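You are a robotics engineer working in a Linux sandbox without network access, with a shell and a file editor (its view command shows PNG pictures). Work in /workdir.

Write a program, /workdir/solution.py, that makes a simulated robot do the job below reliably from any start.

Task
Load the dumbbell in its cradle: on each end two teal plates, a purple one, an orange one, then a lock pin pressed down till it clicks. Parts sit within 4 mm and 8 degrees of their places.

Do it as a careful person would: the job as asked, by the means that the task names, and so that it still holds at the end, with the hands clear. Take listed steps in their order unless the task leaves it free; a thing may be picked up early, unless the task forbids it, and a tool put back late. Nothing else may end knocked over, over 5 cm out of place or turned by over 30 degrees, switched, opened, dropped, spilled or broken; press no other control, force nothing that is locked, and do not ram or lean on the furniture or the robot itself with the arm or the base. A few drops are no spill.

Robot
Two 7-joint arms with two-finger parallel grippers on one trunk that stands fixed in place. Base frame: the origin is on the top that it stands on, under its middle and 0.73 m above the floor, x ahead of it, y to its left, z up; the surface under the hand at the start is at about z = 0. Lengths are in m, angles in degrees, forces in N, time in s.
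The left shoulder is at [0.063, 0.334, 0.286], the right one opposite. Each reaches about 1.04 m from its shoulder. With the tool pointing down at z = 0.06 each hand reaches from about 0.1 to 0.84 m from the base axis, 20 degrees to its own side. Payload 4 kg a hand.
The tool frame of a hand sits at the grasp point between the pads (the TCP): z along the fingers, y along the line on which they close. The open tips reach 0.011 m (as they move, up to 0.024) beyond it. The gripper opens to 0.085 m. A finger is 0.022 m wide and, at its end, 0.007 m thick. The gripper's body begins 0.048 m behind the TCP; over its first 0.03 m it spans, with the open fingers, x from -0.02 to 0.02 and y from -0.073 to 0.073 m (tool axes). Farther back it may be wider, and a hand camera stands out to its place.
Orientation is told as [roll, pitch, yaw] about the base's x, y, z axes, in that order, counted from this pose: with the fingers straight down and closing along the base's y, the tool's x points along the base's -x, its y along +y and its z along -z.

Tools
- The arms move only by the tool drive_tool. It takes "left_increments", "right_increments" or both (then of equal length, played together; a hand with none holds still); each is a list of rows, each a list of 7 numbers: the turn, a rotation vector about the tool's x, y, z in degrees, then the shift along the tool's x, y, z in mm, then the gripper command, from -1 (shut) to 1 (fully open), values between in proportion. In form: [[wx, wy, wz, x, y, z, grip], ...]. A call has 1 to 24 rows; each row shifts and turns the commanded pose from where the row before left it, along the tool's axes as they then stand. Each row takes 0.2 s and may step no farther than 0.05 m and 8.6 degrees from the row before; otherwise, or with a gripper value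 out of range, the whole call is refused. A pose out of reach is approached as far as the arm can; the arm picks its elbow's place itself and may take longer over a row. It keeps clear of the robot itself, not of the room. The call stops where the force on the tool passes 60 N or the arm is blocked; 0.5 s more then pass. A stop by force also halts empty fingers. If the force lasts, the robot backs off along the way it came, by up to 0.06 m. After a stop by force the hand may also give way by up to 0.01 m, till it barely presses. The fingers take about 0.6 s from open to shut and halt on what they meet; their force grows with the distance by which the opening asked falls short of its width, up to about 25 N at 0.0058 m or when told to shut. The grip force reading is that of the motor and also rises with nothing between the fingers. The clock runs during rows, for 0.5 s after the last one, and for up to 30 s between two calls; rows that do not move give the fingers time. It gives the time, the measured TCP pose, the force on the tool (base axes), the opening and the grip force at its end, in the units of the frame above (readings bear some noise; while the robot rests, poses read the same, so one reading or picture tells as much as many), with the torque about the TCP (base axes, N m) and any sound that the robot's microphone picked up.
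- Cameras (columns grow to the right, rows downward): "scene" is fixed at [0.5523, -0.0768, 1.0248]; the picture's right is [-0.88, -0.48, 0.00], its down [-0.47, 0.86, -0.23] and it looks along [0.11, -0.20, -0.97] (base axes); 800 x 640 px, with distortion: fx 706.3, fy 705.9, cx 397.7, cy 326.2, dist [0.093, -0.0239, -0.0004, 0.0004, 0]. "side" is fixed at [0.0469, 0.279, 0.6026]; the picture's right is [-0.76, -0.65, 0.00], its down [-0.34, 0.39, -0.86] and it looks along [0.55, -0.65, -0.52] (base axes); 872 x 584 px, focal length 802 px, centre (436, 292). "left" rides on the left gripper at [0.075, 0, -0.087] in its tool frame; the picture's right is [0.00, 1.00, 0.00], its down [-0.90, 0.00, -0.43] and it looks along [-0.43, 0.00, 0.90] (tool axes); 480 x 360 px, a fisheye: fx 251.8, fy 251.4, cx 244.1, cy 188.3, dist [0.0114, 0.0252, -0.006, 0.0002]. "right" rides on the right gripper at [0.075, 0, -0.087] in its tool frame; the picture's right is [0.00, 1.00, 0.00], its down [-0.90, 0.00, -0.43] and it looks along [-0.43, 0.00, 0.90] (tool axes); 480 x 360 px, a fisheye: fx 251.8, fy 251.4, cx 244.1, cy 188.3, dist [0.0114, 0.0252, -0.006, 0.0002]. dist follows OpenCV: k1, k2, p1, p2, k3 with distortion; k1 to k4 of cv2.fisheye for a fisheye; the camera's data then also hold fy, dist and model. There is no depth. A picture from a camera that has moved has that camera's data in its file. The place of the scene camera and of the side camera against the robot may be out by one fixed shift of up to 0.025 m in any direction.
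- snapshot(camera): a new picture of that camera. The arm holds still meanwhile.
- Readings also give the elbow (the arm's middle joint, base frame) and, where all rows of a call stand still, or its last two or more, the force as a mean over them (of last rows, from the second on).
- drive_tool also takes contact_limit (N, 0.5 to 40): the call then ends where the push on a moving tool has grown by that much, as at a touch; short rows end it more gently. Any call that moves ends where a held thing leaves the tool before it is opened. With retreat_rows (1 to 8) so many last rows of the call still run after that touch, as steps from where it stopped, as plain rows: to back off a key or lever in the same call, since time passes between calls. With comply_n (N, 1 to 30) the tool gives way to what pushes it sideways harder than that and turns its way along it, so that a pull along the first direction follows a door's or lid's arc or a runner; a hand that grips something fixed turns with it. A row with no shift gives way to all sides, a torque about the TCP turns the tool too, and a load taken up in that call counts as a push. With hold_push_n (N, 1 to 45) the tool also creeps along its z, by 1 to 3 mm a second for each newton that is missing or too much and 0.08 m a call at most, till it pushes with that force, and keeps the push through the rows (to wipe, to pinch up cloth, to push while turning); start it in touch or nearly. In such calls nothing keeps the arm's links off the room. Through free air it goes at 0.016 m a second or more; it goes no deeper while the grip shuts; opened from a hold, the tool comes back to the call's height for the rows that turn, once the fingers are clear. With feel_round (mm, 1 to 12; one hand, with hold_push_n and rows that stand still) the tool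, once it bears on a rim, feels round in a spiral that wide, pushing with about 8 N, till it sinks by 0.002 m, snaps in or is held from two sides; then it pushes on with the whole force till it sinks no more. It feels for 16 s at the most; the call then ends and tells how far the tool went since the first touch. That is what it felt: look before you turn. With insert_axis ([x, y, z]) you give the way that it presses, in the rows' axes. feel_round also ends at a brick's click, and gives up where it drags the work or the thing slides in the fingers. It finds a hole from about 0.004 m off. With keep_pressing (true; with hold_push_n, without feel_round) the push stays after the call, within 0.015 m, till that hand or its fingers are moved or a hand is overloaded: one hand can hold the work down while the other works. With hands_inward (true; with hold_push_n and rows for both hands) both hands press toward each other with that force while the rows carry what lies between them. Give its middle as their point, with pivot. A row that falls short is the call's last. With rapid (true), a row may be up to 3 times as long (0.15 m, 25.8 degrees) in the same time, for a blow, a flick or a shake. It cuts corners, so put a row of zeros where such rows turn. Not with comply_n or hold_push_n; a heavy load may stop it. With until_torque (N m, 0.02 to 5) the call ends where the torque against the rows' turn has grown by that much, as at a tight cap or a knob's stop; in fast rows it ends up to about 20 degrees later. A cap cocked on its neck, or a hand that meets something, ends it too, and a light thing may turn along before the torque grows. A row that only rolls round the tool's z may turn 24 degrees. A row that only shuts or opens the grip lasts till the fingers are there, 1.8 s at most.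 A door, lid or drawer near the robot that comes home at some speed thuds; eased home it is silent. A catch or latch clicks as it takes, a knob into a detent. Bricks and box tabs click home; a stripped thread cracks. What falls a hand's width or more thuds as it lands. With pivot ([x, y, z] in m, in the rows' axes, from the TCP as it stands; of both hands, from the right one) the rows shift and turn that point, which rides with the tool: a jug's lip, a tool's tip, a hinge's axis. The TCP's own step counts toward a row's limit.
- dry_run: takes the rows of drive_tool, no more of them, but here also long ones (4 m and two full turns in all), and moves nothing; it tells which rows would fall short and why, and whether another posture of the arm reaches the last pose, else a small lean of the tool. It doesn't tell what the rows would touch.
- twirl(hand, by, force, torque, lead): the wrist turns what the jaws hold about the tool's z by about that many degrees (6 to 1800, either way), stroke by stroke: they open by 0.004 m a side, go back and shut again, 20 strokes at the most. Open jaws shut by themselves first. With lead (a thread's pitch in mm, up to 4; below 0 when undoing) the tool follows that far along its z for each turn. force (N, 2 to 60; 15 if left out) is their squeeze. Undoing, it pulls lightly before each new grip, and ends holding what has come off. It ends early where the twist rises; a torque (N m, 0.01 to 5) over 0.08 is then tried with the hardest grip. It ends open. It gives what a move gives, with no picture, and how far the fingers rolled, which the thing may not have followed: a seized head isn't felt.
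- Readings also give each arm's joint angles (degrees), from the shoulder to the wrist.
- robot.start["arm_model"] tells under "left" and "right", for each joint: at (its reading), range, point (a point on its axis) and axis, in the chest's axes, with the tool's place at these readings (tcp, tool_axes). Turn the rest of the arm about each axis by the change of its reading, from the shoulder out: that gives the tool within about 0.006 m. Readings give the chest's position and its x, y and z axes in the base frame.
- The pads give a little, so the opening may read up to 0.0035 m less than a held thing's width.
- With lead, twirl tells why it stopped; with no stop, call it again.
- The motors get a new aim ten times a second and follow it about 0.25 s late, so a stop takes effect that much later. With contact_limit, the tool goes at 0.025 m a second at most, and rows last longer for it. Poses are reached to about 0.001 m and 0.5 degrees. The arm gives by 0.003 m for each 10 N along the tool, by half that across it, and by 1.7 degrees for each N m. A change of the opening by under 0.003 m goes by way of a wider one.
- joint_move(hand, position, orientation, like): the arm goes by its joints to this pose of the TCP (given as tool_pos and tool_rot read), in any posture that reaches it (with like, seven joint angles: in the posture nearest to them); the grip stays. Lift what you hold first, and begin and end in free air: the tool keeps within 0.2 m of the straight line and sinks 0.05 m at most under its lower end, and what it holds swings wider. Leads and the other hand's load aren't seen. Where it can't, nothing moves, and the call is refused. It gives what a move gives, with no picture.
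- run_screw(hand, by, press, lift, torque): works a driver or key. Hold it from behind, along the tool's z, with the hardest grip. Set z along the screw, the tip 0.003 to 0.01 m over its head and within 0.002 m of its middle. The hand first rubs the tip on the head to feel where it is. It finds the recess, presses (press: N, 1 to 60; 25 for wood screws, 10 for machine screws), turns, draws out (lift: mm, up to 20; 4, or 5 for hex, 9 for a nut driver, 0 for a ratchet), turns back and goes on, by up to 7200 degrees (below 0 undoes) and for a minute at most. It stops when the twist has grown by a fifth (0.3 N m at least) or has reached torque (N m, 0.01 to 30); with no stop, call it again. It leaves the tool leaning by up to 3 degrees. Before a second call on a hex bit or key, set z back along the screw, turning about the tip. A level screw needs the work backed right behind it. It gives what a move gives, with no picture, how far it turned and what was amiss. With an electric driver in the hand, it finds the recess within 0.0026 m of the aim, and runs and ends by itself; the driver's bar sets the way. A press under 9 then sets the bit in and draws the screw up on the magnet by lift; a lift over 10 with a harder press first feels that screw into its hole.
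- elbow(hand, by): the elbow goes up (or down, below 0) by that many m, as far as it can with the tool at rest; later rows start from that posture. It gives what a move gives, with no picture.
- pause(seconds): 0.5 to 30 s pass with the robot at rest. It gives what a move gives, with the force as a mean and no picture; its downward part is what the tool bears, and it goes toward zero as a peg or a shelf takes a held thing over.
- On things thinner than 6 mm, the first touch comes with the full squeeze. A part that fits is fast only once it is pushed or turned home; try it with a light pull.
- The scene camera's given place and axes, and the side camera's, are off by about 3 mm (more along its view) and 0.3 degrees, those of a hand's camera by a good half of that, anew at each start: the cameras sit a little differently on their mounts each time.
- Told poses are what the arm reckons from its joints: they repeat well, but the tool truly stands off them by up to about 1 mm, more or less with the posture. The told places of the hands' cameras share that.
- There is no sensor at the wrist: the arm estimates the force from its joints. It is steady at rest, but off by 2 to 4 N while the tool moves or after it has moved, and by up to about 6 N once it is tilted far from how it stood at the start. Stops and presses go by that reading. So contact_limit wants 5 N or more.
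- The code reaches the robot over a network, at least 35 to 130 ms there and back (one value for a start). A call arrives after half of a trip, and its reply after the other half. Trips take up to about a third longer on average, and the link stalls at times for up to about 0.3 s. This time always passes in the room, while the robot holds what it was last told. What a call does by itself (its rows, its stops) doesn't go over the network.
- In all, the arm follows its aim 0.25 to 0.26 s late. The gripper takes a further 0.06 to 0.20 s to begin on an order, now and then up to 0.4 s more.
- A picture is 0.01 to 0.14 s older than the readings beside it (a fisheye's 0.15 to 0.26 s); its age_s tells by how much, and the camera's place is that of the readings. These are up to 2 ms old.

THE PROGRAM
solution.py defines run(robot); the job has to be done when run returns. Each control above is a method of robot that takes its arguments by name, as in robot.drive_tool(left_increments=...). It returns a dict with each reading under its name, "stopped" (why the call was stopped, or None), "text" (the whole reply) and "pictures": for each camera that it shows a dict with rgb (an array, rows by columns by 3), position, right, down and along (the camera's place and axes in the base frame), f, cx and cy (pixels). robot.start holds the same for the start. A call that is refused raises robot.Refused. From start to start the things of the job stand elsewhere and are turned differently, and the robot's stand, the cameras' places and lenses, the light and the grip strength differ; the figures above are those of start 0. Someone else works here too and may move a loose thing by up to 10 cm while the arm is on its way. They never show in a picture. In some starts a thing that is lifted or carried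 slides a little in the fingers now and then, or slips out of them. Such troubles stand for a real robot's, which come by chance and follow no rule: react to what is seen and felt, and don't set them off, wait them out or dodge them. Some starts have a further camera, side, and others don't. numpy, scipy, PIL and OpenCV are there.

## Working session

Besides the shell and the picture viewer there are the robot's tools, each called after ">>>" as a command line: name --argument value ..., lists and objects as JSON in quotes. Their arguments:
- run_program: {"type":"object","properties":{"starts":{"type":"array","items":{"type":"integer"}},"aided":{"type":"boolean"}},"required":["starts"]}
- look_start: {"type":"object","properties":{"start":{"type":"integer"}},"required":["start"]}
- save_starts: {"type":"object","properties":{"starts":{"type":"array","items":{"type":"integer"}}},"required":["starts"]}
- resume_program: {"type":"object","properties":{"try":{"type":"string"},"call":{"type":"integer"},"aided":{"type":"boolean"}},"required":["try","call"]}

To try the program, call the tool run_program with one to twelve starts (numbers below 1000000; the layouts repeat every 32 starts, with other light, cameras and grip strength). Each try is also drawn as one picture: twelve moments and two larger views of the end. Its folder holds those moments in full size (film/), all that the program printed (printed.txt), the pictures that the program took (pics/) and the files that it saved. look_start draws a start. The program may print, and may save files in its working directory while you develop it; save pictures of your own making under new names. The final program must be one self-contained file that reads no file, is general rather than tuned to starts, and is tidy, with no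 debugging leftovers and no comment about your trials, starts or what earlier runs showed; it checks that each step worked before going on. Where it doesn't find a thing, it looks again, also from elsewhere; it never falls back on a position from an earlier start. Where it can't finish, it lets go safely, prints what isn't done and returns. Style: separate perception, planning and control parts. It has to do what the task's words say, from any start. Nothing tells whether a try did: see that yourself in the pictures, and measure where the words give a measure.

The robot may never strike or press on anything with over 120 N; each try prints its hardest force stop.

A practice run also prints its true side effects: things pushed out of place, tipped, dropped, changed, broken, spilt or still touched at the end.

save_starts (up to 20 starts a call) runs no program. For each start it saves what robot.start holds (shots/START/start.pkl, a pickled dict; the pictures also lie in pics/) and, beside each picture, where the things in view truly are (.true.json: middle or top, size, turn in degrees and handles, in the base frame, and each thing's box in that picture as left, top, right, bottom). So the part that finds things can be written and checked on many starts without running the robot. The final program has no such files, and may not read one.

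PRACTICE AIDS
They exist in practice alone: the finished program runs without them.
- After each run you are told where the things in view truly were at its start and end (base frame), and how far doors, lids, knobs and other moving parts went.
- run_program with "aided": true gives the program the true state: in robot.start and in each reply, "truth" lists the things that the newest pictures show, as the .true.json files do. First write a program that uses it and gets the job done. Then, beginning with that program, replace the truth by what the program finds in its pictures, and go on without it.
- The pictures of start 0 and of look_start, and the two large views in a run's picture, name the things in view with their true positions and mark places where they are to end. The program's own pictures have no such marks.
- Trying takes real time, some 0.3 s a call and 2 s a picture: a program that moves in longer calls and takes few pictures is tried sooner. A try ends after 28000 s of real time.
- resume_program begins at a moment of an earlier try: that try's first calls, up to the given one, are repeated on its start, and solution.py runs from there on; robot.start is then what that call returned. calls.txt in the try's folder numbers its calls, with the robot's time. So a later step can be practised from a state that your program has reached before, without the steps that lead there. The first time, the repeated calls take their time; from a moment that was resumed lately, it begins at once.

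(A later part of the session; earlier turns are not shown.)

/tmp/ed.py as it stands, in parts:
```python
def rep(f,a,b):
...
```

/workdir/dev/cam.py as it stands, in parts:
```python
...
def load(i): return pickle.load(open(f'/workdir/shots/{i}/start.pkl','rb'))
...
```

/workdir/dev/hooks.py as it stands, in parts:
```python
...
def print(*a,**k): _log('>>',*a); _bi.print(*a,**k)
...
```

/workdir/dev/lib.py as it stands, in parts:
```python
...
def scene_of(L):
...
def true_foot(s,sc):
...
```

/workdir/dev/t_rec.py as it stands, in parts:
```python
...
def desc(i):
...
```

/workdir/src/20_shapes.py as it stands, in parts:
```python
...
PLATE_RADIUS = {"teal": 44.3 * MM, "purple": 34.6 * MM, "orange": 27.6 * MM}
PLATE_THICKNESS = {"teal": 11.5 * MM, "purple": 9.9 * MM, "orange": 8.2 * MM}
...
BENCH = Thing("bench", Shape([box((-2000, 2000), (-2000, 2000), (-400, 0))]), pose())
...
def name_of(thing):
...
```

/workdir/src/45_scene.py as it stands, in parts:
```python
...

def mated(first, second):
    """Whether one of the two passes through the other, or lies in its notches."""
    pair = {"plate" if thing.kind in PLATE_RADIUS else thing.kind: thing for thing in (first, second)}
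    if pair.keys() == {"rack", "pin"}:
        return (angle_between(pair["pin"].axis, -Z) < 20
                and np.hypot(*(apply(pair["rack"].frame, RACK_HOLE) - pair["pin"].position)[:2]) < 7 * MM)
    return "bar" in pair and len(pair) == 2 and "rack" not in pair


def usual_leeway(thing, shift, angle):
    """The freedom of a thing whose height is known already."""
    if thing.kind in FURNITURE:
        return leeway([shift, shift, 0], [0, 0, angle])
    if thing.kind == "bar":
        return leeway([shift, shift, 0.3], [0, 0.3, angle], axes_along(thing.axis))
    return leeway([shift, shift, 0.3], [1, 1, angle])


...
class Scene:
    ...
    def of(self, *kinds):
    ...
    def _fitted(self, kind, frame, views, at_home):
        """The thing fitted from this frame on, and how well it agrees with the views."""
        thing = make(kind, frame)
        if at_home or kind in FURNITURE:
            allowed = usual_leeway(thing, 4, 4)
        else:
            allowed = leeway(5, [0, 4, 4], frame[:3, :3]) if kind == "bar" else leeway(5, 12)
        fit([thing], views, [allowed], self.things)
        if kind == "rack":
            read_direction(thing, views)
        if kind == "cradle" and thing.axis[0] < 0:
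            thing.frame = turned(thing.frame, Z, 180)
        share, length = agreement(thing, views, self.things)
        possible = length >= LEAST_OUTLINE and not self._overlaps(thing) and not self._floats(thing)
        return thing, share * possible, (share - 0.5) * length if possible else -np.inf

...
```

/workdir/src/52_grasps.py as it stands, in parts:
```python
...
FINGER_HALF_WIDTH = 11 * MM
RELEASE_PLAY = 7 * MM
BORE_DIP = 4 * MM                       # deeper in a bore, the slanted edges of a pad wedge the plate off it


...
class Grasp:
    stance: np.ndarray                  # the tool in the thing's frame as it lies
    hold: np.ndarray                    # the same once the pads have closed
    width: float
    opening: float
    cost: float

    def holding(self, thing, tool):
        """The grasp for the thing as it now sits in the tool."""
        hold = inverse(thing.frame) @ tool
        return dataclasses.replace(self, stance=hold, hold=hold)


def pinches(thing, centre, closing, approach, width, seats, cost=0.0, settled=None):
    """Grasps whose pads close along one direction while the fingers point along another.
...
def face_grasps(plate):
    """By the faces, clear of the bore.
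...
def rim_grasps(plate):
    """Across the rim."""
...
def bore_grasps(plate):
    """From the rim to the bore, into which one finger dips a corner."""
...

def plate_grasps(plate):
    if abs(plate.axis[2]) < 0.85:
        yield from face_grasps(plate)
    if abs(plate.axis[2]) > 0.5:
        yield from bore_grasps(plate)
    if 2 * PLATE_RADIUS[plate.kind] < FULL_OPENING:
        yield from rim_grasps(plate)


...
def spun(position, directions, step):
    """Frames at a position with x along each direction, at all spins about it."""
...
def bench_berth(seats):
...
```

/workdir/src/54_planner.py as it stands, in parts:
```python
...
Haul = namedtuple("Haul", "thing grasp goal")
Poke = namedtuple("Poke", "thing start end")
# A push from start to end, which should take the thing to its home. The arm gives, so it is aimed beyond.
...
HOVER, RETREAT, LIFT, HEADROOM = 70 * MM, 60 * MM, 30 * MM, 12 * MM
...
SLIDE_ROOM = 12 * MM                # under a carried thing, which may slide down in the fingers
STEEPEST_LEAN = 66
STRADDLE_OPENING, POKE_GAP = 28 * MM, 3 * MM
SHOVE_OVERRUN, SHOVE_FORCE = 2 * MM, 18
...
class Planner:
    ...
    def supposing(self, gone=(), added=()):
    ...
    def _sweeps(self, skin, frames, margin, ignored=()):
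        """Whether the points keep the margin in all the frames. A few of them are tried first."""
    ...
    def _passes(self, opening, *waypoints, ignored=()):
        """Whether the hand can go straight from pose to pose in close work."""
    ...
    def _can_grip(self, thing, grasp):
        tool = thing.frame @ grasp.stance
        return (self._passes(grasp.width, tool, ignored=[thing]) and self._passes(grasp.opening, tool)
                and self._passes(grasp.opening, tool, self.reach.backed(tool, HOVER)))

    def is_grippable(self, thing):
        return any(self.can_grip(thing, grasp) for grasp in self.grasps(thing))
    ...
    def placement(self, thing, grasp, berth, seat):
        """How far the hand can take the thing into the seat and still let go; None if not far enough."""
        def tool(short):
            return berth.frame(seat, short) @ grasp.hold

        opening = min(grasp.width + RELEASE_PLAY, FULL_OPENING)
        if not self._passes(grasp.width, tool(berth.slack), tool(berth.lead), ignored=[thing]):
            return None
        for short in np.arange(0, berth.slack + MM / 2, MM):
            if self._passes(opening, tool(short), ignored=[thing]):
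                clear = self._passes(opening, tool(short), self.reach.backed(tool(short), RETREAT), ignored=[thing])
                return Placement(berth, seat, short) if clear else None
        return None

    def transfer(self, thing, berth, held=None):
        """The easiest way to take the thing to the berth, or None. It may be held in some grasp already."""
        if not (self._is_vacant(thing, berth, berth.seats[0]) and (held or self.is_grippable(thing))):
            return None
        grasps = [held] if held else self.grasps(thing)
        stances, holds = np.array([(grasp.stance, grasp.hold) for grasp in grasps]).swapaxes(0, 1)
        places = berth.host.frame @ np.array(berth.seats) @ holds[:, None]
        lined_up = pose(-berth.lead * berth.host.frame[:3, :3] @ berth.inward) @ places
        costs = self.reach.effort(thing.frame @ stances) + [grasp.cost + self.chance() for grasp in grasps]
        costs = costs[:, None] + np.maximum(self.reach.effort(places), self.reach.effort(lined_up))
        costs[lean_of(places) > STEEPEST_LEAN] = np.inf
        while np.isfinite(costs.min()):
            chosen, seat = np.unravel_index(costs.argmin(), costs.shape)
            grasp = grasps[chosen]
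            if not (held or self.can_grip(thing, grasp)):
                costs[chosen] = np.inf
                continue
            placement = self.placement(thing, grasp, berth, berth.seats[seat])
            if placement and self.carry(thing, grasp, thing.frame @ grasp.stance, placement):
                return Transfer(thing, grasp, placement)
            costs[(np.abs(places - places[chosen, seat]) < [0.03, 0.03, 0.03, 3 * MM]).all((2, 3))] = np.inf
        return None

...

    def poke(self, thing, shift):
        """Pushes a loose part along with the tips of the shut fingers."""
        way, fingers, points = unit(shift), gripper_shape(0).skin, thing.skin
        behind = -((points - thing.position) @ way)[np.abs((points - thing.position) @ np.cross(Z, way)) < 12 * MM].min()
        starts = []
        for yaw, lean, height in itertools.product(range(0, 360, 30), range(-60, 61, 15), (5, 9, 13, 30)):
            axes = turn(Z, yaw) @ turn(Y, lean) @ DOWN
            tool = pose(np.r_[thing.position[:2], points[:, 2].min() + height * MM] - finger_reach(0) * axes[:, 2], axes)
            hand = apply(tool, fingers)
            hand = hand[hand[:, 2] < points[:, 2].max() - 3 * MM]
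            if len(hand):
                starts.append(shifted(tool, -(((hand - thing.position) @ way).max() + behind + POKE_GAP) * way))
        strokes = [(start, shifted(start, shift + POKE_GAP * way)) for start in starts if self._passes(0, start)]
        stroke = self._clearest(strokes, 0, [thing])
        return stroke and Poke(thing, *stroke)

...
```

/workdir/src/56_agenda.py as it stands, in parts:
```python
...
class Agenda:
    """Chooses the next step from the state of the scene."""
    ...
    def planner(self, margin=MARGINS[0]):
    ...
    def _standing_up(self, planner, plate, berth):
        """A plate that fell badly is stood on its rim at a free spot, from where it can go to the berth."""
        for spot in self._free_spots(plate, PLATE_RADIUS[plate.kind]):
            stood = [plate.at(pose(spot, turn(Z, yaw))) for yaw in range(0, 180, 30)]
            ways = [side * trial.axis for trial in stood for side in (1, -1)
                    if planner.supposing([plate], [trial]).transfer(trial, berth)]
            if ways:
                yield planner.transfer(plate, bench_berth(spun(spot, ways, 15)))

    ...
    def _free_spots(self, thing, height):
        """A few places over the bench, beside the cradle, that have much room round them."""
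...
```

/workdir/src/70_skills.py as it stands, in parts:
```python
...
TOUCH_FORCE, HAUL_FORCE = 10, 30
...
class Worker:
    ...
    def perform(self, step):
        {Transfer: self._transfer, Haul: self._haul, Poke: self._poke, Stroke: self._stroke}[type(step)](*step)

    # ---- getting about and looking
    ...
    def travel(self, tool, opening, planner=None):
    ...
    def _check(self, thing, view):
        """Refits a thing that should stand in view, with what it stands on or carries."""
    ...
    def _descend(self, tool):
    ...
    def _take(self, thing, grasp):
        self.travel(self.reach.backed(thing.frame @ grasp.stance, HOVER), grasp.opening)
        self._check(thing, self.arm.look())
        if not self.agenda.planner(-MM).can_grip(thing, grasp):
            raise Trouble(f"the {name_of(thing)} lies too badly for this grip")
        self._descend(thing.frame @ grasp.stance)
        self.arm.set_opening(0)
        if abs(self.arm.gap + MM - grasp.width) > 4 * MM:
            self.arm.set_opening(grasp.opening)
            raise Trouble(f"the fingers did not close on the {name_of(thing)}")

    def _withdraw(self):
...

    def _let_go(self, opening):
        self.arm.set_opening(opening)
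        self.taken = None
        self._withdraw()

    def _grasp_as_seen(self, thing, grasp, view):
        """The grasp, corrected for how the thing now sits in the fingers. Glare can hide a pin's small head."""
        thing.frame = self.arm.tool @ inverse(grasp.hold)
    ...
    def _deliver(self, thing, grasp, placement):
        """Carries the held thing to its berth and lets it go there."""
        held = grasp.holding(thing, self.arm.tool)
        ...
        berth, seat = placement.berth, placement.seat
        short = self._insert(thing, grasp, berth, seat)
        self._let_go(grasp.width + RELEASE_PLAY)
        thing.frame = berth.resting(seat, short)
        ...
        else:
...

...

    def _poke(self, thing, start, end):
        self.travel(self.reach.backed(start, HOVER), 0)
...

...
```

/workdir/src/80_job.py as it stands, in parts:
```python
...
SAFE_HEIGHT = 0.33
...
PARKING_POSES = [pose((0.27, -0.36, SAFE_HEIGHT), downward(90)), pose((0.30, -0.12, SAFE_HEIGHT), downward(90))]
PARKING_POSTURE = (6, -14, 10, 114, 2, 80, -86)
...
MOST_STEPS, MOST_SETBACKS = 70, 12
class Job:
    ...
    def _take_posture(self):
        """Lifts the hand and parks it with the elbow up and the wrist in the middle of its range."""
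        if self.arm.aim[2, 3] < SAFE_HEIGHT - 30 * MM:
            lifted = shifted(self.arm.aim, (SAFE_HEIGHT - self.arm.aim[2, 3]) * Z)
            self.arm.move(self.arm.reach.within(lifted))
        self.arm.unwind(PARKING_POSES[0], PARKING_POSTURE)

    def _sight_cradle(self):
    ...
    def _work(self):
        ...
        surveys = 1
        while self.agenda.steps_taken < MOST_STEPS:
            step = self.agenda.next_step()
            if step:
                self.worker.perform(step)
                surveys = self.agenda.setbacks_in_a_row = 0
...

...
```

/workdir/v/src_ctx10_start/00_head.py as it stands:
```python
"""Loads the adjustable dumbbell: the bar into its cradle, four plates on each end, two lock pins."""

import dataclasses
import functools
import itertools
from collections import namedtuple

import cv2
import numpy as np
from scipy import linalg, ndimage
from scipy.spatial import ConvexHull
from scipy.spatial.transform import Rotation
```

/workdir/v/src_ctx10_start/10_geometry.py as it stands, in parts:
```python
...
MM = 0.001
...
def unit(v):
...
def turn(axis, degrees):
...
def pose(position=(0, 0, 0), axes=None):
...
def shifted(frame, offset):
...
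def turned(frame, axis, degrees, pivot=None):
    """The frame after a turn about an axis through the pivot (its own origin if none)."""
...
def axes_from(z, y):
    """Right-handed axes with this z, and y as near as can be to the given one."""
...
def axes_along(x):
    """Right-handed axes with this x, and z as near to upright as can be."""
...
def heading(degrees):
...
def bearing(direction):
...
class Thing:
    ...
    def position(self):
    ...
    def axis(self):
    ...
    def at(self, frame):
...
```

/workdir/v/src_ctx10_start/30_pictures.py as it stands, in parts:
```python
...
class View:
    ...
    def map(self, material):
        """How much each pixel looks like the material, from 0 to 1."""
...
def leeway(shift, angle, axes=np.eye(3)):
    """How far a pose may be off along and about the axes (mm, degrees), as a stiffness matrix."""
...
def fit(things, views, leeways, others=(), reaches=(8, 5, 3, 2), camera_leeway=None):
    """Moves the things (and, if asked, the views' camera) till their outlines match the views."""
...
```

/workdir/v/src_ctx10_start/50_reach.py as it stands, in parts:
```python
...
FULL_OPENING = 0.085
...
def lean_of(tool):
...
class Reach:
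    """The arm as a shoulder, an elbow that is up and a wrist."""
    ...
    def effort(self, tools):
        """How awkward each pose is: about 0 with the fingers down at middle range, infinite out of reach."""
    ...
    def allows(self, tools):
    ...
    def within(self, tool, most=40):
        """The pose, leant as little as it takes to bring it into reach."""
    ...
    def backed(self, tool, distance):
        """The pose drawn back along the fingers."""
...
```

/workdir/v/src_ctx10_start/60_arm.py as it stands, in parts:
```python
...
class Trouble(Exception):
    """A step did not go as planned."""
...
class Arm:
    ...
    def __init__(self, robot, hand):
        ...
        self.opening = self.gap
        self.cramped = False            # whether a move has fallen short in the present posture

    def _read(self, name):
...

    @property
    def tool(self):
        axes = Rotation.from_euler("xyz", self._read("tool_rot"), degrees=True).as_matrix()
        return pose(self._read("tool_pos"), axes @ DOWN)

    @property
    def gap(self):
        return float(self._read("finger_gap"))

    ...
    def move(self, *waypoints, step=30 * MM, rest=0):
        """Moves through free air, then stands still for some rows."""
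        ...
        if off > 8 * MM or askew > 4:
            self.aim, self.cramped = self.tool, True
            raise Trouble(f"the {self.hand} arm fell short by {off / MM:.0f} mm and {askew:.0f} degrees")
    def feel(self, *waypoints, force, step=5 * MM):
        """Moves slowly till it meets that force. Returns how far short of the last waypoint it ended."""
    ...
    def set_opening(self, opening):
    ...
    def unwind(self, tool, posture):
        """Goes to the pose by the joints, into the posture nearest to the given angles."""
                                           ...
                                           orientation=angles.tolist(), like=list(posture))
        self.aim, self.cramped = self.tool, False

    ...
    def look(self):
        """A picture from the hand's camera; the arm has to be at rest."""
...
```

```bash
cd /workdir; cp -r src v/src_ctx11_start; cat > /tmp/e.py <<'E'
exec(open('/workdir/dev/ed.py').read())
rep('52_grasps.py','''BORE_DIP = 4 * MM                       # deeper in a bore, the slanted edges of a pad wedge the plate off it
''','''BORE_DIP = 5 * MM
CHORD_OFFSET = 12.5 * MM                # from the middle of the widest plate, where it fits between open pads
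''')
rep('52_grasps.py','''    cost: float

    def holding(''','''    cost: float
    sidestep: float = 0.0               # along the tool's x, to where the open hand comes down and leaves
    steepest: float = 66                # how far the hand may lean to put the thing down

    def beside(self, tool):
        return tool @ pose(self.sidestep * X)

    def holding(''')
rep('52_grasps.py','''def plate_grasps(plate):
    if abs(plate.axis[2]) < 0.85:
        yield from face_grasps(plate)
    if abs(plate.axis[2]) > 0.5:
        yield from bore_grasps(plate)
    if 2 * PLATE_RADIUS[plate.kind] < FULL_OPENING:
        yield from rim_grasps(plate)
''','''def chord_grasps(plate):
    """Across a plate that is wider than the opening: the fingers slide onto it till their edges span the rim."""
    radius, half = PLATE_RADIUS[plate.kind], PLATE_THICKNESS[plate.kind] / 2
    width, down = 2 * np.sqrt(radius ** 2 - CHORD_OFFSET ** 2), -plate.axis * plate.axis[2]
    seats = [((CHORD_OFFSET + FINGER_HALF_WIDTH) / MM, half / MM - 1.4, 12)]
    for spin in range(0, 360, 15):
        closing = turn(plate.axis, spin) @ axes_along(plate.axis)[:, 1]
        for grasp in list(pinches(plate, plate.position, closing, down, width, seats))[::2]:
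            outward = np.sign(grasp.stance[:3, 0] @ grasp.stance[:3, 3])
            yield dataclasses.replace(grasp, sidestep=outward * 12 * MM, steepest=92)


def plate_grasps(plate):
    if abs(plate.axis[2]) < 0.85:
        yield from face_grasps(plate)
    if 2 * PLATE_RADIUS[plate.kind] < FULL_OPENING:
        yield from rim_grasps(plate)
        if abs(plate.axis[2]) > 0.5:
            yield from bore_grasps(plate)
    elif abs(plate.axis[2]) > 0.5:
        yield from chord_grasps(plate)
''')
rep('54_planner.py','STEEPEST_LEAN = 66\n','')
rep('54_planner.py','''        tool = thing.frame @ grasp.stance
        return (self._passes(grasp.width, tool, ignored=[thing]) and self._passes(grasp.opening, tool)
                and self._passes(grasp.opening, tool, self.reach.backed(tool, HOVER)))
''','''        tool = thing.frame @ grasp.stance
        entry = grasp.beside(tool)
        return (self._passes(grasp.width, tool, ignored=[thing]) and self._passes(grasp.opening, entry)
                and self._passes(grasp.opening, entry, self.reach.backed(entry, HOVER)))
''')
rep('54_planner.py','''                clear = self._passes(opening, tool(short), self.reach.backed(tool(short), RETREAT), ignored=[thing])
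''','''                free = grasp.beside(tool(short))
                clear = self._passes(opening, free, self.reach.backed(free, RETREAT), ignored=[thing])
''')
rep('54_planner.py','''        costs[lean_of(places) > STEEPEST_LEAN] = np.inf
''','''        costs[lean_of(places) > [[grasp.steepest] for grasp in grasps]] = np.inf
''')
rep('70_skills.py','''        self.travel(self.reach.backed(thing.frame @ grasp.stance, HOVER), grasp.opening)
''','''        self.travel(self.reach.backed(grasp.beside(thing.frame @ grasp.stance), HOVER), grasp.opening)
''')
rep('70_skills.py','''        self._descend(thing.frame @ grasp.stance)
        self.arm.set_opening(0)
''','''        self._descend(grasp.beside(thing.frame @ grasp.stance))
        if grasp.sidestep:
            self.arm.feel(thing.frame @ grasp.stance, force=TOUCH_FORCE, step=2 * MM)
        self.arm.set_opening(0)
''')
rep('70_skills.py','''        self.arm.set_opening(opening)
        self.taken = None
        self._withdraw()
''','''        self.arm.set_opening(opening)
        taken, self.taken = self.taken, None
        if taken:
            self.arm.move(taken[1].beside(self.arm.aim), step=4 * MM)
        self._withdraw()
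''')
rep('60_arm.py','''        self.cramped = False            # whether a move has fallen short in the present posture
''','''        self._fell_short = False
''')
rep('60_arm.py','''    @property
    def heard_click(self):''','''    @property
    def cramped(self):
        """Whether a move has fallen short in the present posture, or the shoulder has swung over."""
        return self._fell_short or abs(self._read("joint angles")[0]) > 110

    @property
    def heard_click(self):''')
rep('60_arm.py','self.aim, self.cramped = self.tool, True','self.aim, self._fell_short = self.tool, True')
rep('60_arm.py','self.aim, self.cramped = self.tool, False','self.aim, self._fell_short = self.tool, False')
rep('80_job.py','''        if self.arm.aim[2, 3] < SAFE_HEIGHT - 30 * MM:
            lifted = shifted(self.arm.aim, (SAFE_HEIGHT - self.arm.aim[2, 3]) * Z)
            self.arm.move(self.arm.reach.within(lifted))
        self.arm.unwind(PARKING_POSES[0], PARKING_POSTURE)
''','''        lifted = shifted(self.arm.aim, max(SAFE_HEIGHT - self.arm.aim[2, 3], 0) * Z)
        with contextlib.suppress(Trouble):
            self.arm.move(self.arm.reach.within(lifted))
        if self.arm.tool[2, 3] < SAFE_HEIGHT - 60 * MM:
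            raise Trouble("the hand could not be lifted clear")
        self.arm.unwind(PARKING_POSES[0], PARKING_POSTURE)
''')
rep('80_job.py','''        while self.agenda.steps_taken < MOST_STEPS:
            step =''','''        while self.agenda.steps_taken < MOST_STEPS:
            if self.arm.cramped:
                self._take_posture()
            step =''')
rep('00_head.py','import dataclasses\n','import contextlib\nimport dataclasses\n')
E
python3 /tmp/e.py; cat dev/build.py; cat dev/t_rec.py; cat dev/lib.py | head -60
```

```text
import glob,sys
parts=[open(f).read().strip('\n') for f in sorted(glob.glob('/workdir/src/*.py'))]
s='\n\n\n'.join(parts)+'\n'
for f in sys.argv[1:]:
    if f!='--dev': s+='\n'+open(f).read()
if '--dev' in sys.argv: s+=open('/workdir/dev/hooks.py').read()
open('/workdir/solution.py','w').write(s)
compile(s,'solution.py','exec');print(len(s.split('\n')),'lines')
# whole recovery of the sampled drops, offline.  t_rec.py [indices | kind]
exec(open('/workdir/dev/lib.py').read())
import collections,time
D=pickle.load(open('/workdir/v/drops.pkl','rb'))
def settle(sc,t):
    for k in range(40):
        P=t.skin-[0,0,.0005]
        if min([P[:,2].min()]+[o.clearance(P,.01) for o in sc.without(t)])<0: break
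        t.frame=shifted(t.frame,-.0005*Z)
def one(i):
    d=D[i];sc=scene_of(d['things']);true_foot(d['s'],sc);t=sc.things[d['which']];B=Dumbbell(sc);sc.clicked=[B.pin(e) for e in ENDS if B.pin(e)]
    ag=Agenda(Reach(load(d['s']),'right'),sc);t0=time.time();out=[];ok=False
    for n in range(7):
        st=ag.next_step()
        if st is None: out.append('NONE');break
        own='' if st[0] is t else '(%s)'%st[0].kind
        if isinstance(st,Transfer):
            q=st.placement;st.thing.frame=q.berth.resting(q.seat,0);out.append(own+q.berth.host.kind+('%.0f'%(st.grasp.width*1e3)))
            if q.berth.host.kind=='bar' and st.thing.kind=='pin': st.thing.frame=shifted(st.thing.frame,-.01*Z);sc.clicked.append(st.thing)
            if q.berth.host.kind in('bar','rack') and st.thing is t: ok=True;break
        elif isinstance(st,Haul):
            out.append(own+'haul')
            if st[0].kind=='rack': ag.note_haul(st[0])
            displace([st[0],*(sc.riders(st[0]) if st[0].kind=='rack' else [])],st.goal);settle(sc,t)
        elif isinstance(st,Poke):
            sh=(st.end-st.start)[:3,3];out.append(own+'poke%.0f@%.0f/l%.0f'%(np.linalg.norm(sh)*1e3,bearing(sh),lean_of(st.start)));st.thing.frame=shifted(st.thing.frame,sh-.003*unit(sh));settle(sc,st.thing)
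        else: out.append('stroke');st.thing.frame=st.home
    return i,ok,out,time.time()-t0
def desc(i):
    d=D[i];k,f=d['things'][d['which']];c=[g for kk,g in d['things'] if kk=='cradle'][0]
    return '%d %s %s %s %.0f'%(i,k,d['mode'],((f-c)[:3,3]*1e3).round().astype(int).tolist(),bearing(f[:3,0]))
if __name__=='__main__':
    from multiprocessing import Pool
    A=sys.argv[1:];I=[int(a) for a in A] if A and A[0].isdigit() else [i for i,d in enumerate(D) if not A or A[0] in d['mode']]
    with Pool(2) as P: O=P.map(one,I,1)
    C=collections.Counter();F=collections.Counter()
    for i,ok,out,dt in O:
        key=D[i]['mode'][:4];C[key]+=1;F[key]+=not ok
        if not ok or len(I)<40 or dt>60: print(desc(i),'OK' if ok else 'FAIL',' '.join(out),'[%.0fs]'%dt)
    print(dict(C),'fail',dict(F),'time %.0f'%sum(o[3] for o in O))
    print(collections.Counter(' '.join(x.split('@')[0].rstrip('0123456789') for x in o[2] if x[0]!='(') for o in O).most_common(14))
import sys,glob,pickle,json,os
sys.path.insert(0,'/workdir/dev')
for f in sorted(glob.glob('/workdir/src/*.py')):
    exec(compile(open(f).read(),f,'exec'))
from mont import mont
from cam import load,truth
def tool_of(st,h='right'):
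    return pose(st[h+'_tool_pos'],Rotation.from_euler('xyz',st[h+'_tool_rot'],degrees=True).as_matrix()@np.diag([-1.,1,-1]))
def shots(run): return pickle.load(open(glob.glob(f'/workdir/runs/{run}*/shots.pkl')[0],'rb'))
def img(v,s=1):
    im=np.clip(v.rgb[:,:,::-1]*190,0,255).astype(np.uint8)
    return cv2.resize(im,None,fx=s,fy=s,interpolation=cv2.INTER_CUBIC) if s!=1 else im.copy()
def dots(im,px,s,col,r=1):
    for p in px:
        if np.all(np.abs(p)<1e4): cv2.circle(im,tuple(np.round(((p+.5)*s-.5)*16).astype(int).tolist()),int(r*16),col,-1,cv2.LINE_AA,4)
def wire(im,v,t,s,col=(0,255,0),hide=True):
    for so in t.shape.solids:
        if len(so.normals)<14: P=so._along_edges(slice(None),1.5*MM)[0]
        else: P=so.outline(apply(inverse(t.frame),v.eye),1.5*MM)[0]
        P=apply(t.frame,P)
        if hide and len(P): P=P[v.sees(P,[t])]
        dots(im,v.project(P),s,col,.7)
    for sp in t.shape.spots:
        dots(im,v.project(apply(t.frame,sp.outline(apply(inverse(t.frame),v.eye),MM)[0])),s,(0,255,255),.7)
def orthov(v,frame,x0,x1,y0,y1,res=.2,grid=10):
    xs=np.arange(x0,x1,res);ys=np.arange(y1,y0,-res);A,B=np.meshgrid(xs,ys)
    px=v.project(apply(frame,np.stack([A,B,0*A],-1)*MM)).astype(np.float32)
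    im=cv2.remap(img(v),px,None,cv2.INTER_CUBIC)
    im=(255*(im/255.)**.7).astype(np.uint8)
    o=im.copy()
    for g in np.arange(np.ceil(x0/grid)*grid,x1,grid):
        c=int(round((g-x0)/res));o[:,min(c,o.shape[1]-1)]=(0,255,0)
    for g in np.arange(np.ceil(y0/grid)*grid,y1,grid):
        r=int(round((y1-g)/res));o[min(r,o.shape[0]-1)]=(0,255,0)
    im=cv2.addWeighted(im,.7,o,.3,0)
    for g in np.arange(np.ceil(x0/grid)*grid,x1,grid): cv2.putText(im,'%d'%g,(int((g-x0)/res)-8,10),0,.35,(0,255,255))
    for g in np.arange(np.ceil(y0/grid)*grid,y1,grid): cv2.putText(im,'%d'%g,(0,int((y1-g)/res)+3),0,.35,(0,255,255))
    return im
def run_shots(name): return pickle.load(open(f'/workdir/runs/{name}/shots.pkl','rb'))
def hand_views(S,cam=None):
    cam=cam or Camera()
    return [View(p,cam,[Thing('gripper',gripper_shape(round(p['state']['right_finger_gap']*1e3)),tool_of(p['state']))]) for p in S if p['cam']=='right']
KINDS={'large weight plate':'teal','medium weight plate':'purple','small weight plate':'orange','dumbbell bar':'bar','lock pin':'pin','bar rest':'rest','plate rack':'rack'}
def centre_of(t):
    return t.position+{'pin':.013*t.axis,'rest':.0185*Z,'rack':.019*Z}.get(t.kind,0)
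def err_to(t,T):
    c=[x for x in T if KINDS.get(x['name'])==t.kind]
    if not c: return np.full(3,np.nan),None
    x=min(c,key=lambda x:np.linalg.norm(centre_of(t)-x['centre']));return (centre_of(t)-x['centre'])*1e3,x
def notes(name): return pickle.load(open(f'/workdir/runs/{name}/notes.pkl','rb'))
def view_of(p,corr=None):
    cam=Camera()
    if corr is not None: cam.correction=corr.copy()
    return View(p,cam,[Thing('gripper',gripper_shape(round(p['state']['right_finger_gap']*1e3)),tool_of(p['state']))])
def scene_of(L):
    sc=Scene();sc.things=[make(k,f.copy()) for k,f in L];return sc
def show(v,things,others,s=2,reach=4,im=None):
    im=img(v,s) if im is None else im
    for t in things:
        o=Outline(t,v,others,reach)
```

```bash
cd /workdir; export OMP_NUM_THREADS=1 OPENBLAS_NUM_THREADS=1; python3 - <<'E'
import pickle,collections
D=pickle.load(open('v/drops.pkl','rb'))
print(collections.Counter((d['things'][d['which']][0],d['mode']) for d in D))
I=[i for i,d in enumerate(D) if d['things'][d['which']][0]=='teal' and 'flat' in d['mode']]
open('/tmp/I.txt','w').write(' '.join(map(str,I[:24])))
E
time timeout 550 python3 dev/t_rec.py $(cat /tmp/I.txt)
```

```text
Counter({('pin', 'lying'): 111, ('teal', 'up'): 61, ('purple', 'up'): 35, ('orange', 'up'): 31, ('teal', 'flat'): 18, ('purple', 'flat'): 14, ('orange', 'flat'): 12, ('purple', 'lean36'): 1, ('teal', 'lean20'): 1, ('teal', 'lean76'): 1, ('teal', 'lean16'): 1, ('teal', 'lean54'): 1, ('teal', 'lean46'): 1, ('teal', 'lean44'): 1, ('teal', 'lean30'): 1, ('teal', 'lean84'): 1, ('purple', 'lean18'): 1, ('teal', 'lean34'): 1, ('teal', 'lean36'): 1, ('teal', 'lean14'): 1, ('teal', 'lean40'): 1, ('teal', 'lean74'): 1, ('purple', 'lean50'): 1, ('teal', 'lean82'): 1, ('teal', 'lean50'): 1})
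real	9m10.015s
user	0m0.370s
sys	0m0.067s
```

```bash
cd /workdir; export OMP_NUM_THREADS=1 OPENBLAS_NUM_THREADS=1; pkill -f t_rec.py; cat /tmp/I.txt; echo; cat > /tmp/t.py <<'E'
exec(open('/workdir/dev/t_rec.py').read().split("if __name__")[0])
for i in map(int,open('/tmp/I.txt').read().split()[:18]):
    d=D[i];sc=scene_of(d['things']);true_foot(d['s'],sc);t=sc.things[d['which']]
    ag=Agenda(Reach(load(d['s']),'right'),sc);P=ag.planner();t0=time.time()
    g=P.is_grippable(t);o=[]
    if g:
      for spot in ag._free_spots(t,.0443):
        for yaw in (0,90):
            t1=time.time();s=P.transfer(t,bench_berth(spun(spot,[heading(yaw),-heading(yaw)],15)))
            o.append('%s@%d:%s(%.0fs)'%((spot[:2]*1e3).round().astype(int).tolist(),yaw,bool(s),time.time()-t1))
            if time.time()-t0>20: break
    print(desc(i),g,*o,flush=True)
E
timeout 300 python3 /tmp/t.py
```

```text
3 59 64 96 113 121 141 150 163 167 171 178 197 206 240 273 274 295
3 teal flat [-182, 50, 6] 0 False
59 teal flat [191, 10, 6] 0 False
64 teal flat [236, -1, 6] 0 False
96 teal flat [-192, 98, 6] 0 False
113 teal flat [-165, 36, 6] 0 False
121 teal flat [-164, 35, 6] 0 False
141 teal flat [-197, 38, 6] 0 False
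150 teal flat [153, 73, 6] 0 False
163 teal flat [-145, 54, 6] 0 False
167 teal flat [171, 17, 6] 0 False
171 teal flat [-169, 66, 6] 0 False
178 teal flat [-159, -48, 6] 0 False
197 teal flat [178, -95, 6] 0 False
206 teal flat [-196, 109, 6] 0 False
240 teal flat [-166, 102, 6] 0 False
273 teal flat [-132, 118, 6] 0 False
274 teal flat [-157, 50, 6] 0 False
295 teal flat [-141, 69, 6] 0 False
```

```bash
cd /workdir; export OMP_NUM_THREADS=1 OPENBLAS_NUM_THREADS=1; sed -i 's/P=ag.planner();/P=ag.planner(.0012);/' /tmp/t.py; timeout 300 python3 /tmp/t.py
```

```text
3 teal flat [-182, 50, 6] 0 True [421, -495]@0:False(0s) [421, -495]@90:False(0s) [381, -455]@0:False(0s) [381, -455]@90:False(0s) [821, -415]@0:False(0s) [821, -415]@90:False(0s)
59 teal flat [191, 10, 6] 0 True [740, -356]@0:False(0s) [740, -356]@90:False(0s) [740, -296]@0:False(0s) [740, -296]@90:False(0s) [340, -395]@0:False(0s) [340, -395]@90:False(0s)
64 teal flat [236, -1, 6] 0 False
96 teal flat [-192, 98, 6] 0 True [320, -355]@0:False(0s) [320, -355]@90:False(0s) [280, -315]@0:False(0s) [280, -315]@90:False(0s) [339, -415]@0:False(0s) [339, -415]@90:False(0s)
113 teal flat [-165, 36, 6] 0 True [340, -405]@0:False(0s) [340, -405]@90:False(0s) [340, -465]@0:False(0s) [340, -465]@90:False(0s) [280, -425]@0:False(0s) [280, -425]@90:False(0s)
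121 teal flat [-164, 35, 6] 0 True [341, -418]@0:False(0s) [341, -418]@90:False(0s) [301, -378]@0:False(0s) [301, -378]@90:False(0s) [741, -378]@0:False(0s) [741, -378]@90:False(0s)
141 teal flat [-197, 38, 6] 0 True [340, -335]@0:False(0s) [340, -335]@90:False(0s) [300, -375]@0:False(0s) [300, -375]@90:False(0s) [280, -315]@0:False(0s) [280, -315]@90:False(0s)
150 teal flat [153, 73, 6] 0 True [740, -335]@0:False(0s) [740, -335]@90:False(0s) [740, -395]@0:False(0s) [740, -395]@90:False(0s) [360, -315]@0:False(0s) [360, -315]@90:False(0s)
163 teal flat [-145, 54, 6] 0 True [340, -455]@0:False(0s) [340, -455]@90:False(0s) [340, -515]@0:False(0s) [340, -515]@90:False(0s) [280, -455]@0:False(0s) [280, -455]@90:False(0s)
167 teal flat [171, 17, 6] 0 True [341, -395]@0:False(0s) [341, -395]@90:False(0s) [300, -355]@0:False(0s) [300, -355]@90:False(0s) [281, -415]@0:False(0s) [281, -415]@90:False(0s)
171 teal flat [-169, 66, 6] 0 True [340, -425]@0:False(0s) [340, -425]@90:False(0s) [300, -385]@0:False(0s) [300, -385]@90:False(0s) [300, -465]@0:False(0s) [300, -465]@90:False(0s)
178 teal flat [-159, -48, 6] 0 True [340, -415]@0:False(0s) [340, -415]@90:False(0s) [280, -415]@0:False(0s) [280, -415]@90:False(0s) [340, -355]@0:False(0s) [340, -355]@90:False(0s)
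197 teal flat [178, -95, 6] 0 True [740, -415]@0:False(0s) [740, -415]@90:False(0s) [740, -355]@0:False(0s) [740, -355]@90:False(0s) [340, -416]@0:False(0s) [340, -416]@90:False(0s)
206 teal flat [-196, 109, 6] 0 True [300, -315]@0:False(0s) [300, -315]@90:False(0s) [340, -355]@0:False(0s) [340, -355]@90:False(0s) [280, -375]@0:False(0s) [280, -375]@90:False(0s)
240 teal flat [-166, 102, 6] 0 True [340, -385]@0:False(0s) [340, -385]@90:False(0s) [340, -445]@0:False(0s) [340, -445]@90:False(0s) [280, -365]@0:False(0s) [280, -365]@90:False(0s)
273 teal flat [-132, 118, 6] 0 True [361, -295]@0:False(0s) [361, -295]@90:False(0s) [341, -355]@0:False(0s) [341, -355]@90:False(0s) [301, -295]@0:False(0s) [301, -295]@90:True(0s)
274 teal flat [-157, 50, 6] 0 True [341, -375]@0:False(0s) [341, -375]@90:False(0s) [301, -415]@0:False(0s) [301, -415]@90:False(0s) [280, -355]@0:False(0s) [280, -355]@90:False(0s)
295 teal flat [-141, 69, 6] 0 True [323, -354]@0:False(0s) [323, -354]@90:False(0s) [322, -413]@0:False(0s) [322, -413]@90:False(0s) [263, -353]@0:False(0s) [263, -353]@90:False(0s)
```

```bash
cd /workdir; export OMP_NUM_THREADS=1 OPENBLAS_NUM_THREADS=1; cat > /tmp/t.py <<'E'
exec(open('/workdir/dev/t_rec.py').read().split("if __name__")[0])
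for i in (113,3):
    d=D[i];sc=scene_of(d['things']);true_foot(d['s'],sc);t=sc.things[d['which']]
    R=Reach(load(d['s']),'right');ag=Agenda(R,sc);P=ag.planner(.0012)
    print([(x.kind,(x.position[:2]*1e3).round().astype(int).tolist()) for x in sc.of('cradle','rack','rest')])
    for y in range(-200,-561,-60):
        row=[]
        for x in (280,320,360,400,440,740,780):
            s=''
            for h in range(0,360,30):
                z=heading(h);tool=pose([x*MM,y*MM,.071],axes_from(z,np.cross(z,Z)))
                assert tool[2,0]>.9
                s+='.' if not R.allows(tool) else 'O' if P._passes(.085,tool,ignored=[t]) else 'x'
            row.append(s)
        print(y,*row)
E
timeout 300 python3 /tmp/t.py
```

```text
[('cradle', [540, -465]), ('rest', [513, -371]), ('rack', [360, -272]), ('rack', [727, -264])]
-200 ............ ............ ..x......... ..x......... ............ ..........x. ..........O.
-260 ............ ............ ...........x ............ ............ ..........x. ..........x.
-320 ............ ............ ............ ............ ...........x ............ ..x.......x.
-380 ............ .O.......... .O.......... .O.......... .x.......... ..x......... ..x.......x.
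-440 ............ ............ ..........x. ............ ............ ..x......... ..x.........
-500 O........... ............ ............ ..........x. ............ ..x......... ............
-560 ............ x........... x........... x........... ..........x. .........x.. ............
[('cradle', [641, -515]), ('rack', [426, -334]), ('rack', [744, -288]), ('rest', [640, -405])]
-200 ............ ............ ..x......... ..x......... ............ ..........O. ..........O.
-260 ............ ............ ...........O ............ ............ ..........x. ..........x.
-320 ............ ............ ............ ............ ...........x ............ ..x.......x.
-380 ............ .O.......... .x.......... .x.......... .x.......... ..x......... ..x.......x.
-440 ............ ............ ..........x. ............ ............ ..x......... ..x.........
-500 O........... ............ ............ ..........x. ............ ..x......... ............
-560 ............ O........... O........... O........... ..........x. .........x.. ............
```

```bash
cd /workdir; export OMP_NUM_THREADS=1 OPENBLAS_NUM_THREADS=1; cat > /tmp/t.py <<'E'
exec(open('/workdir/dev/t_rec.py').read().split("if __name__")[0])
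for i in (113,3,96):
    d=D[i];sc=scene_of(d['things']);true_foot(d['s'],sc);t=sc.things[d['which']]
    R=Reach(load(d['s']),'right');ag=Agenda(R,sc);P=ag.planner(.0012)
    print([(x.kind,(x.position[:2]*1e3).round().astype(int).tolist()) for x in sc.of('cradle','rack','rest')])
    for y in range(-260,-561,-60):
        row=[]
        for x in (280,320,360,400,440,740,780):
            s=''
            for h in range(0,360,30):
                z=heading(h);tool=pose([x*MM,y*MM,.0443+.0235],axes_from(z,np.cross(z,Z)));c=np.array([x*MM,y*MM,.0443])
                T=[turned(turned(tool,np.cross(Z,z),3,c),z,sp,c) for sp in (0,-15,15,-30,30,-37,37)]
                T=[a for a in T if R.allows(a)]
                s+='.' if not T else 'O' if any(P._passes(.085,a,ignored=[t]) for a in T) else 'x'
            row.append(s)
        print(y,*row)
E
timeout 300 python3 /tmp/t.py
```

```text
[('cradle', [540, -465]), ('rest', [513, -371]), ('rack', [360, -272]), ('rack', [727, -264])]
-260 ..xxxxxxxxxO ..xxxx..xxxx ..xxx....Oxx ..xxx....xOx ..xxx....OOx xxx.......xx xxx.......xx
-320 ..Oxxxxxxxx. ..xxxx..xxx. ..xxx...xxx. ..xxx....xx. ..xx.....xx. xxx.......xx xxx.......xx
-380 ..OxxxxxxxO. ..xxx..xxxx. .Oxxx...xxx. .Oxx....xxx. .Oxx....xxx. xxx.......xx xxx.......xx
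-440 .Oxxx.xxxx.. .Oxx...xxx.. .Oxx....xxx. .Oxx....xxx. .Oxx....xxx. xxx.......xx xxx.......xx
-500 .Oxx...xxx.. .Oxx...xxx.. .xxx....xx.. .xx.....xxx. .xx.....xxx. xxx......xxx xx........xx
-560 Oxx....xxx.. Oxx....xxx.. Oxx....xxx.. Oxx.....xx.. Oxx.....xxx. xx.......xxx xx........xx
[('cradle', [641, -515]), ('rack', [426, -334]), ('rack', [744, -288]), ('rest', [640, -405])]
-260 ..OOxxOOOOOO ..Oxxx..OOOO ..xxx....OOO ..xxx....OOx ..xxx....OOx xxx.......xx xxx.......Ox
-320 ..OxxxxxxOO. ..Oxxx..xOO. ..Oxx...xOO. ..xxx....Ox. ..xx.....Ox. xxx.......xx xxx.......xx
-380 ..OxxxxxxOO. .OOxx..xxxO. .xOxx...xxx. .xxx....xxx. .xxx....xxx. xxx.......xx xxx.......xx
-440 .OOxx.xxxO.. .OOx...xxx.. .OOx....xxx. .OOx....xxx. .Oxx....xxx. xxx.......xx xxx.......xx
-500 .OOx...xxO.. .OOx...xxx.. .Oxx....xx.. .Ox.....xxx. .Ox.....xxx. xxx......xxx xx........xx
-560 OOx....xxO.. OOx....xxx.. OOx....xxx.. OOx.....xx.. Oxx.....xxx. xx.......xxx xx........xx
[('cradle', [539, -415]), ('rest', [540, -305]), ('rack', [316, -212]), ('rack', [712, -217])]
-260 ..Oxxxxxxxxx ..Oxxx..xxxx ..xxx....xxx ..xxx....xxx ..xxx....Oxx xxx.......xx xxx.......xx
-320 ..Oxxxxxxxx. ..xxxx..xxx. ..xxx...xxx. ..xxx....xx. ..xx.....xx. xxx.......xx xxx.......xx
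-380 ..xxxxxxxxx. ..xxx..xxxx. .Oxxx...Oxx. .xxx....xxx. .Oxx....xxx. xxx.......xx xxx.......xO
-440 .Oxxx.xxxx.. .Oxx...xOO.. .Oxx....xxx. .xxx....xxx. .xxx....xxx. xxx.......xx xxx.......xx
-500 .xxx...xOx.. .xxx...xxO.. .xxx....xx.. .xx.....xxx. .xx.....xxx. xxx......xxx xx........xx
-560 xxx....xOx.. xxx....xxx.. xxx....xxx.. xxx.....xx.. xxx.....xxx. xx.......xxx xx........xx
```

```bash
cd /workdir; export OMP_NUM_THREADS=1 OPENBLAS_NUM_THREADS=1; cat > /tmp/e.py <<'E'
exec(open('/workdir/dev/ed.py').read())
rep('52_grasps.py','''    steepest: float = 66                # how far the hand may lean to put the thing down
''','')
rep('52_grasps.py',', steepest=92)',')')
rep('52_grasps.py','CHORD_OFFSET = 12.5 * MM ','CHORD_OFFSET = 14.5 * MM ')
rep('52_grasps.py','''def plate_grasps(plate):''','''def upending(plate, grasp):
    """Frames of a flat plate, and of the tool in a chord grasp, as the plate is tipped up about its far edge.

    The hand turns along at first; then it keeps its lean and the plate pivots between the pads.
    """
    start, middle = plate.frame @ grasp.stance, plate.position * [1, 1, 0]
    way = unit(middle - start[:3, 3] * [1, 1, 0])
    axis, foot = np.cross(Z, way), middle + PLATE_RADIUS[plate.kind] * way
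    hinge = pose(middle - CHORD_OFFSET * way + 2 * MM * Z)
    for angle in range(0, 91, 6):
        frame, tool, pivot = (turned(each, axis, angle, foot) for each in (plate.frame, start, hinge))
        yield frame, turned(tool, axis, min(UPENDING_LEAN - angle, 0), pivot[:3, 3])


def plate_grasps(plate):''')
rep('52_grasps.py','''BORE_DIP = 5 * MM
''','''BORE_DIP = 5 * MM
UPENDING_LEAN = 54
''')
rep('54_planner.py','STRADDLE_OPENING, POKE_GAP =','STEEPEST_LEAN = 66\nSTRADDLE_OPENING, POKE_GAP =')
rep('54_planner.py','[[grasp.steepest] for grasp in grasps]','STEEPEST_LEAN')
rep('54_planner.py','''Poke = namedtuple(''','''Upend = namedtuple("Upend", "thing grasp")
Poke = namedtuple(''')
rep('54_planner.py','''    def poke(self, thing, shift):''','''    def upendings(self, plate):
        """The ways to tip a flat plate up onto its rim, the easiest first; each with the plate as it then stands."""
        ways = [(grasp, *zip(*upending(plate, grasp))) for grasp in self.grasps(plate) if grasp.sidestep]
        ways.sort(key=lambda way: self.reach.effort(np.array(way[2])).max() + self.chance())
        for grasp, frames, tools in ways:
            free = grasp.beside(tools[-1])
            if (self.can_grip(plate, grasp) and self._sweeps(plate.shape.skin, frames[1:], 0, [plate, BENCH])
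                    and self._passes(FULL_OPENING, *tools, free, self.reach.backed(free, RETREAT), ignored=[plate])):
                yield Upend(plate, grasp), plate.at(frames[-1])

    def poke(self, thing, shift):''')
rep('56_agenda.py','''        """A plate that fell badly is stood on its rim at a free spot, from where it can go to the berth."""
''','''        """A plate that fell badly is stood on its rim, there or at a free spot, so that it can go to the berth."""
        for step, stood in planner.upendings(plate) if lies_flat(plate) else ():
            if planner.supposing([plate], [stood]).transfer(stood, berth):
                yield step
''')
rep('70_skills.py','''        {Transfer: self._transfer, Haul: self._haul, Poke: self._poke, Stroke: self._stroke}[type(step)](*step)
''','''        skills = {Transfer: self._transfer, Haul: self._haul, Upend: self._upend,
                  Poke: self._poke, Stroke: self._stroke}
        skills[type(step)](*step)
''')
rep('70_skills.py','''    def _poke(self, thing, start, end):''','''    def _upend(self, plate, grasp):
        self._take(plate, grasp)
        frames, tools = zip(*upending(plate, grasp))
        self.arm.feel(*tools[1:], force=HAUL_FORCE)
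        stopped = self.arm.reply["stopped"]
        self._let_go(FULL_OPENING, grasp)
        if stopped:
            raise Trouble(f"the {name_of(plate)} did not come up")
        plate.frame = frames[-1]
        self._check(plate, self.arm.look())

    def _poke(self, thing, start, end):''')
rep('70_skills.py','''    def _let_go(self, opening):
        self.arm.set_opening(opening)
        taken, self.taken = self.taken, None
        if taken:
            self.arm.move(taken[1].beside(self.arm.aim), step=4 * MM)
''','''    def _let_go(self, opening, grasp=None):
        self.arm.set_opening(opening)
        self.taken = None
        if grasp:
            self.arm.move(grasp.beside(self.arm.aim), step=4 * MM)
''')
rep('70_skills.py','self._let_go(grasp.width + RELEASE_PLAY)','self._let_go(grasp.width + RELEASE_PLAY, grasp)')
rep('45_scene.py','''def mated(first, second):''','''def lies_flat(thing):
    """Whether it is a plate with one face on the bench."""
    return (thing.kind in PLATE_RADIUS and abs(thing.axis[2]) > 0.995
            and thing.position[2] < PLATE_THICKNESS[thing.kind] / 2 + 2.5 * MM)


def mated(first, second):''')
rep('45_scene.py','''        return leeway([shift, shift, 0], [0, 0, angle])
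    if thing.kind == "bar":''','''        return leeway([shift, shift, 0], [0, 0, angle])
    if lies_flat(thing):
        return leeway([shift, shift, 0], 0)
    if thing.kind == "bar":''')
rep('45_scene.py','''        fit([thing], views, [allowed], self.things)
        if kind == "rack":''','''        fit([thing], views, [allowed], self.things)
        if lies_flat(thing):
            thing.frame = pose(np.r_[thing.position[:2], PLATE_THICKNESS[kind] / 2], axes_along(Z))
            fit([thing], views, [usual_leeway(thing, 3, 0)], self.things)
        if kind == "rack":''')
E
python3 /tmp/e.py; cat > /tmp/t.py <<'E'
exec(open('/workdir/dev/t_rec.py').read().split("if __name__")[0])
for i in map(int,open('/tmp/I.txt').read().split()[:18]):
    d=D[i];sc=scene_of(d['things']);true_foot(d['s'],sc);t=sc.things[d['which']]
    R=Reach(load(d['s']),'right');ag=Agenda(R,sc);P=ag.planner(.0012);t0=time.time()
    W=list(P.upendings(t))
    print(desc(i),lies_flat(t),P.is_grippable(t),len(W),[int(bearing(s.position-t.position)) for u,s in W[:8]],'%.0fs'%(time.time()-t0),flush=True)
E
timeout 300 python3 /tmp/t.py; grep -n "^def leeway" -A8 src/30_pictures.py; grep -n "^def fit" -A42 src/30_pictures.py
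```

```text
3 teal flat [-182, 50, 6] 0 True True 1 [44] 0s
59 teal flat [191, 10, 6] 0 True True 2 [119, 119] 0s
64 teal flat [236, -1, 6] 0 True False 0 [] 0s
96 teal flat [-192, 98, 6] 0 True True 2 [89, -90] 0s
113 teal flat [-165, 36, 6] 0 True True 0 [] 0s
121 teal flat [-164, 35, 6] 0 True True 0 [] 0s
141 teal flat [-197, 38, 6] 0 True True 0 [] 0s
150 teal flat [153, 73, 6] 0 True True 0 [] 0s
163 teal flat [-145, 54, 6] 0 True True 0 [] 0s
167 teal flat [171, 17, 6] 0 True True 0 [] 0s
171 teal flat [-169, 66, 6] 0 True True 0 [] 0s
178 teal flat [-159, -48, 6] 0 True True 0 [] 0s
197 teal flat [178, -95, 6] 0 True True 0 [] 0s
206 teal flat [-196, 109, 6] 0 True True 1 [-90] 0s
240 teal flat [-166, 102, 6] 0 True True 5 [89, 44, 29, -105, -90] 1s
273 teal flat [-132, 118, 6] 0 True True 0 [] 0s
274 teal flat [-157, 50, 6] 0 True True 0 [] 0s
295 teal flat [-141, 69, 6] 0 True True 0 [] 0s
229:def leeway(shift, angle, axes=np.eye(3)):
230-    """How far a pose may be off along and about the axes (mm, degrees), as a stiffness matrix."""
231-    deviations = np.maximum(np.r_[np.ones(3) * shift * MM, np.ones(3) * np.radians(angle)], 1e-7)
232-    both = np.kron(np.eye(2), axes)
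233-    return both @ np.diag(deviations ** -2) @ both.T
234-
235-
236-def fit(things, views, leeways, others=(), reaches=(8, 5, 3, 2), camera_leeway=None):
237-    """Moves the things (and, if asked, the views' camera) till their outlines match the views."""
236:def fit(things, views, leeways, others=(), reaches=(8, 5, 3, 2), camera_leeway=None):
237-    """Moves the things (and, if asked, the views' camera) till their outlines match the views."""
238-    camera = views[0].camera
239-    anchors, camera_anchor = [thing.frame.copy() for thing in things], camera.correction.copy()
240-    own_axes = [np.kron(np.eye(2), anchor[:3, :3]) for anchor in anchors]
241-    stiffness = linalg.block_diag(*(axes.T @ allowed @ axes for axes, allowed in zip(own_axes, leeways)),
242-                                  leeway(0, 0) if camera_leeway is None else camera_leeway)
243-    for index, thing in enumerate(things):
244-        if thing.kind == "pin" or thing.kind in PLATE_RADIUS:       # its spin does not show
245-            stiffness[6 * index + 3, 6 * index + 3] += 1e14
246-    for reach in reaches:
247-        outlines = [(index, Outline(thing, view, (*things, *others), reach))
248-                    for index, thing in enumerate(things) for view in views]
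249-        outlines = [(index, outline) for index, outline in outlines if outline.found.any()]
250-        for scale in (reach, reach / 2.5, max(reach / 5, 0.5)):
251-            drift = np.concatenate([*(pose_twist(inverse(a) @ t.frame) for a, t in zip(anchors, things)),
252-                                    pose_twist(inverse(camera_anchor) @ camera.correction)])
253-            normal, right = stiffness.copy(), -stiffness @ drift
254-            for index, outline in outlines:
255-                errors = outline.errors()
256-                weights = outline.found * outline.trust / (1 + (errors / scale) ** 2) ** 2
257-                jacobian = np.hstack(outline.gradients())
258-                slots = np.r_[6 * index:6 * index + 6, len(right) - 6:len(right)]
259-                normal[np.ix_(slots, slots)] += jacobian.T @ (jacobian * weights[:, None])
260-                right[slots] += jacobian.T @ (weights * errors)
261-            step = np.linalg.solve(normal, right).reshape(-1, 6)
262-            for thing, twist in zip(things, step):
263-                thing.frame = thing.frame @ twist_pose(twist)
264-            if camera_leeway is not None:
265-                camera.correction = camera.correction @ twist_pose(step[-1])
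266-
267-
268-def agreement(thing, views, others=()):
269-    """The share of the thing's outline that the views show in its place, and that outline's length."""
270-    outlines = [Outline(thing, view, others, 3) for view in views]
271-    length = sum(outline.trust.sum() for outline in outlines)
272-    shown = sum(outline.trust[outline.found & (np.abs(outline.errors()) < 1.3)].sum() for outline in outlines)
273-    return shown / max(length, 1), length
```

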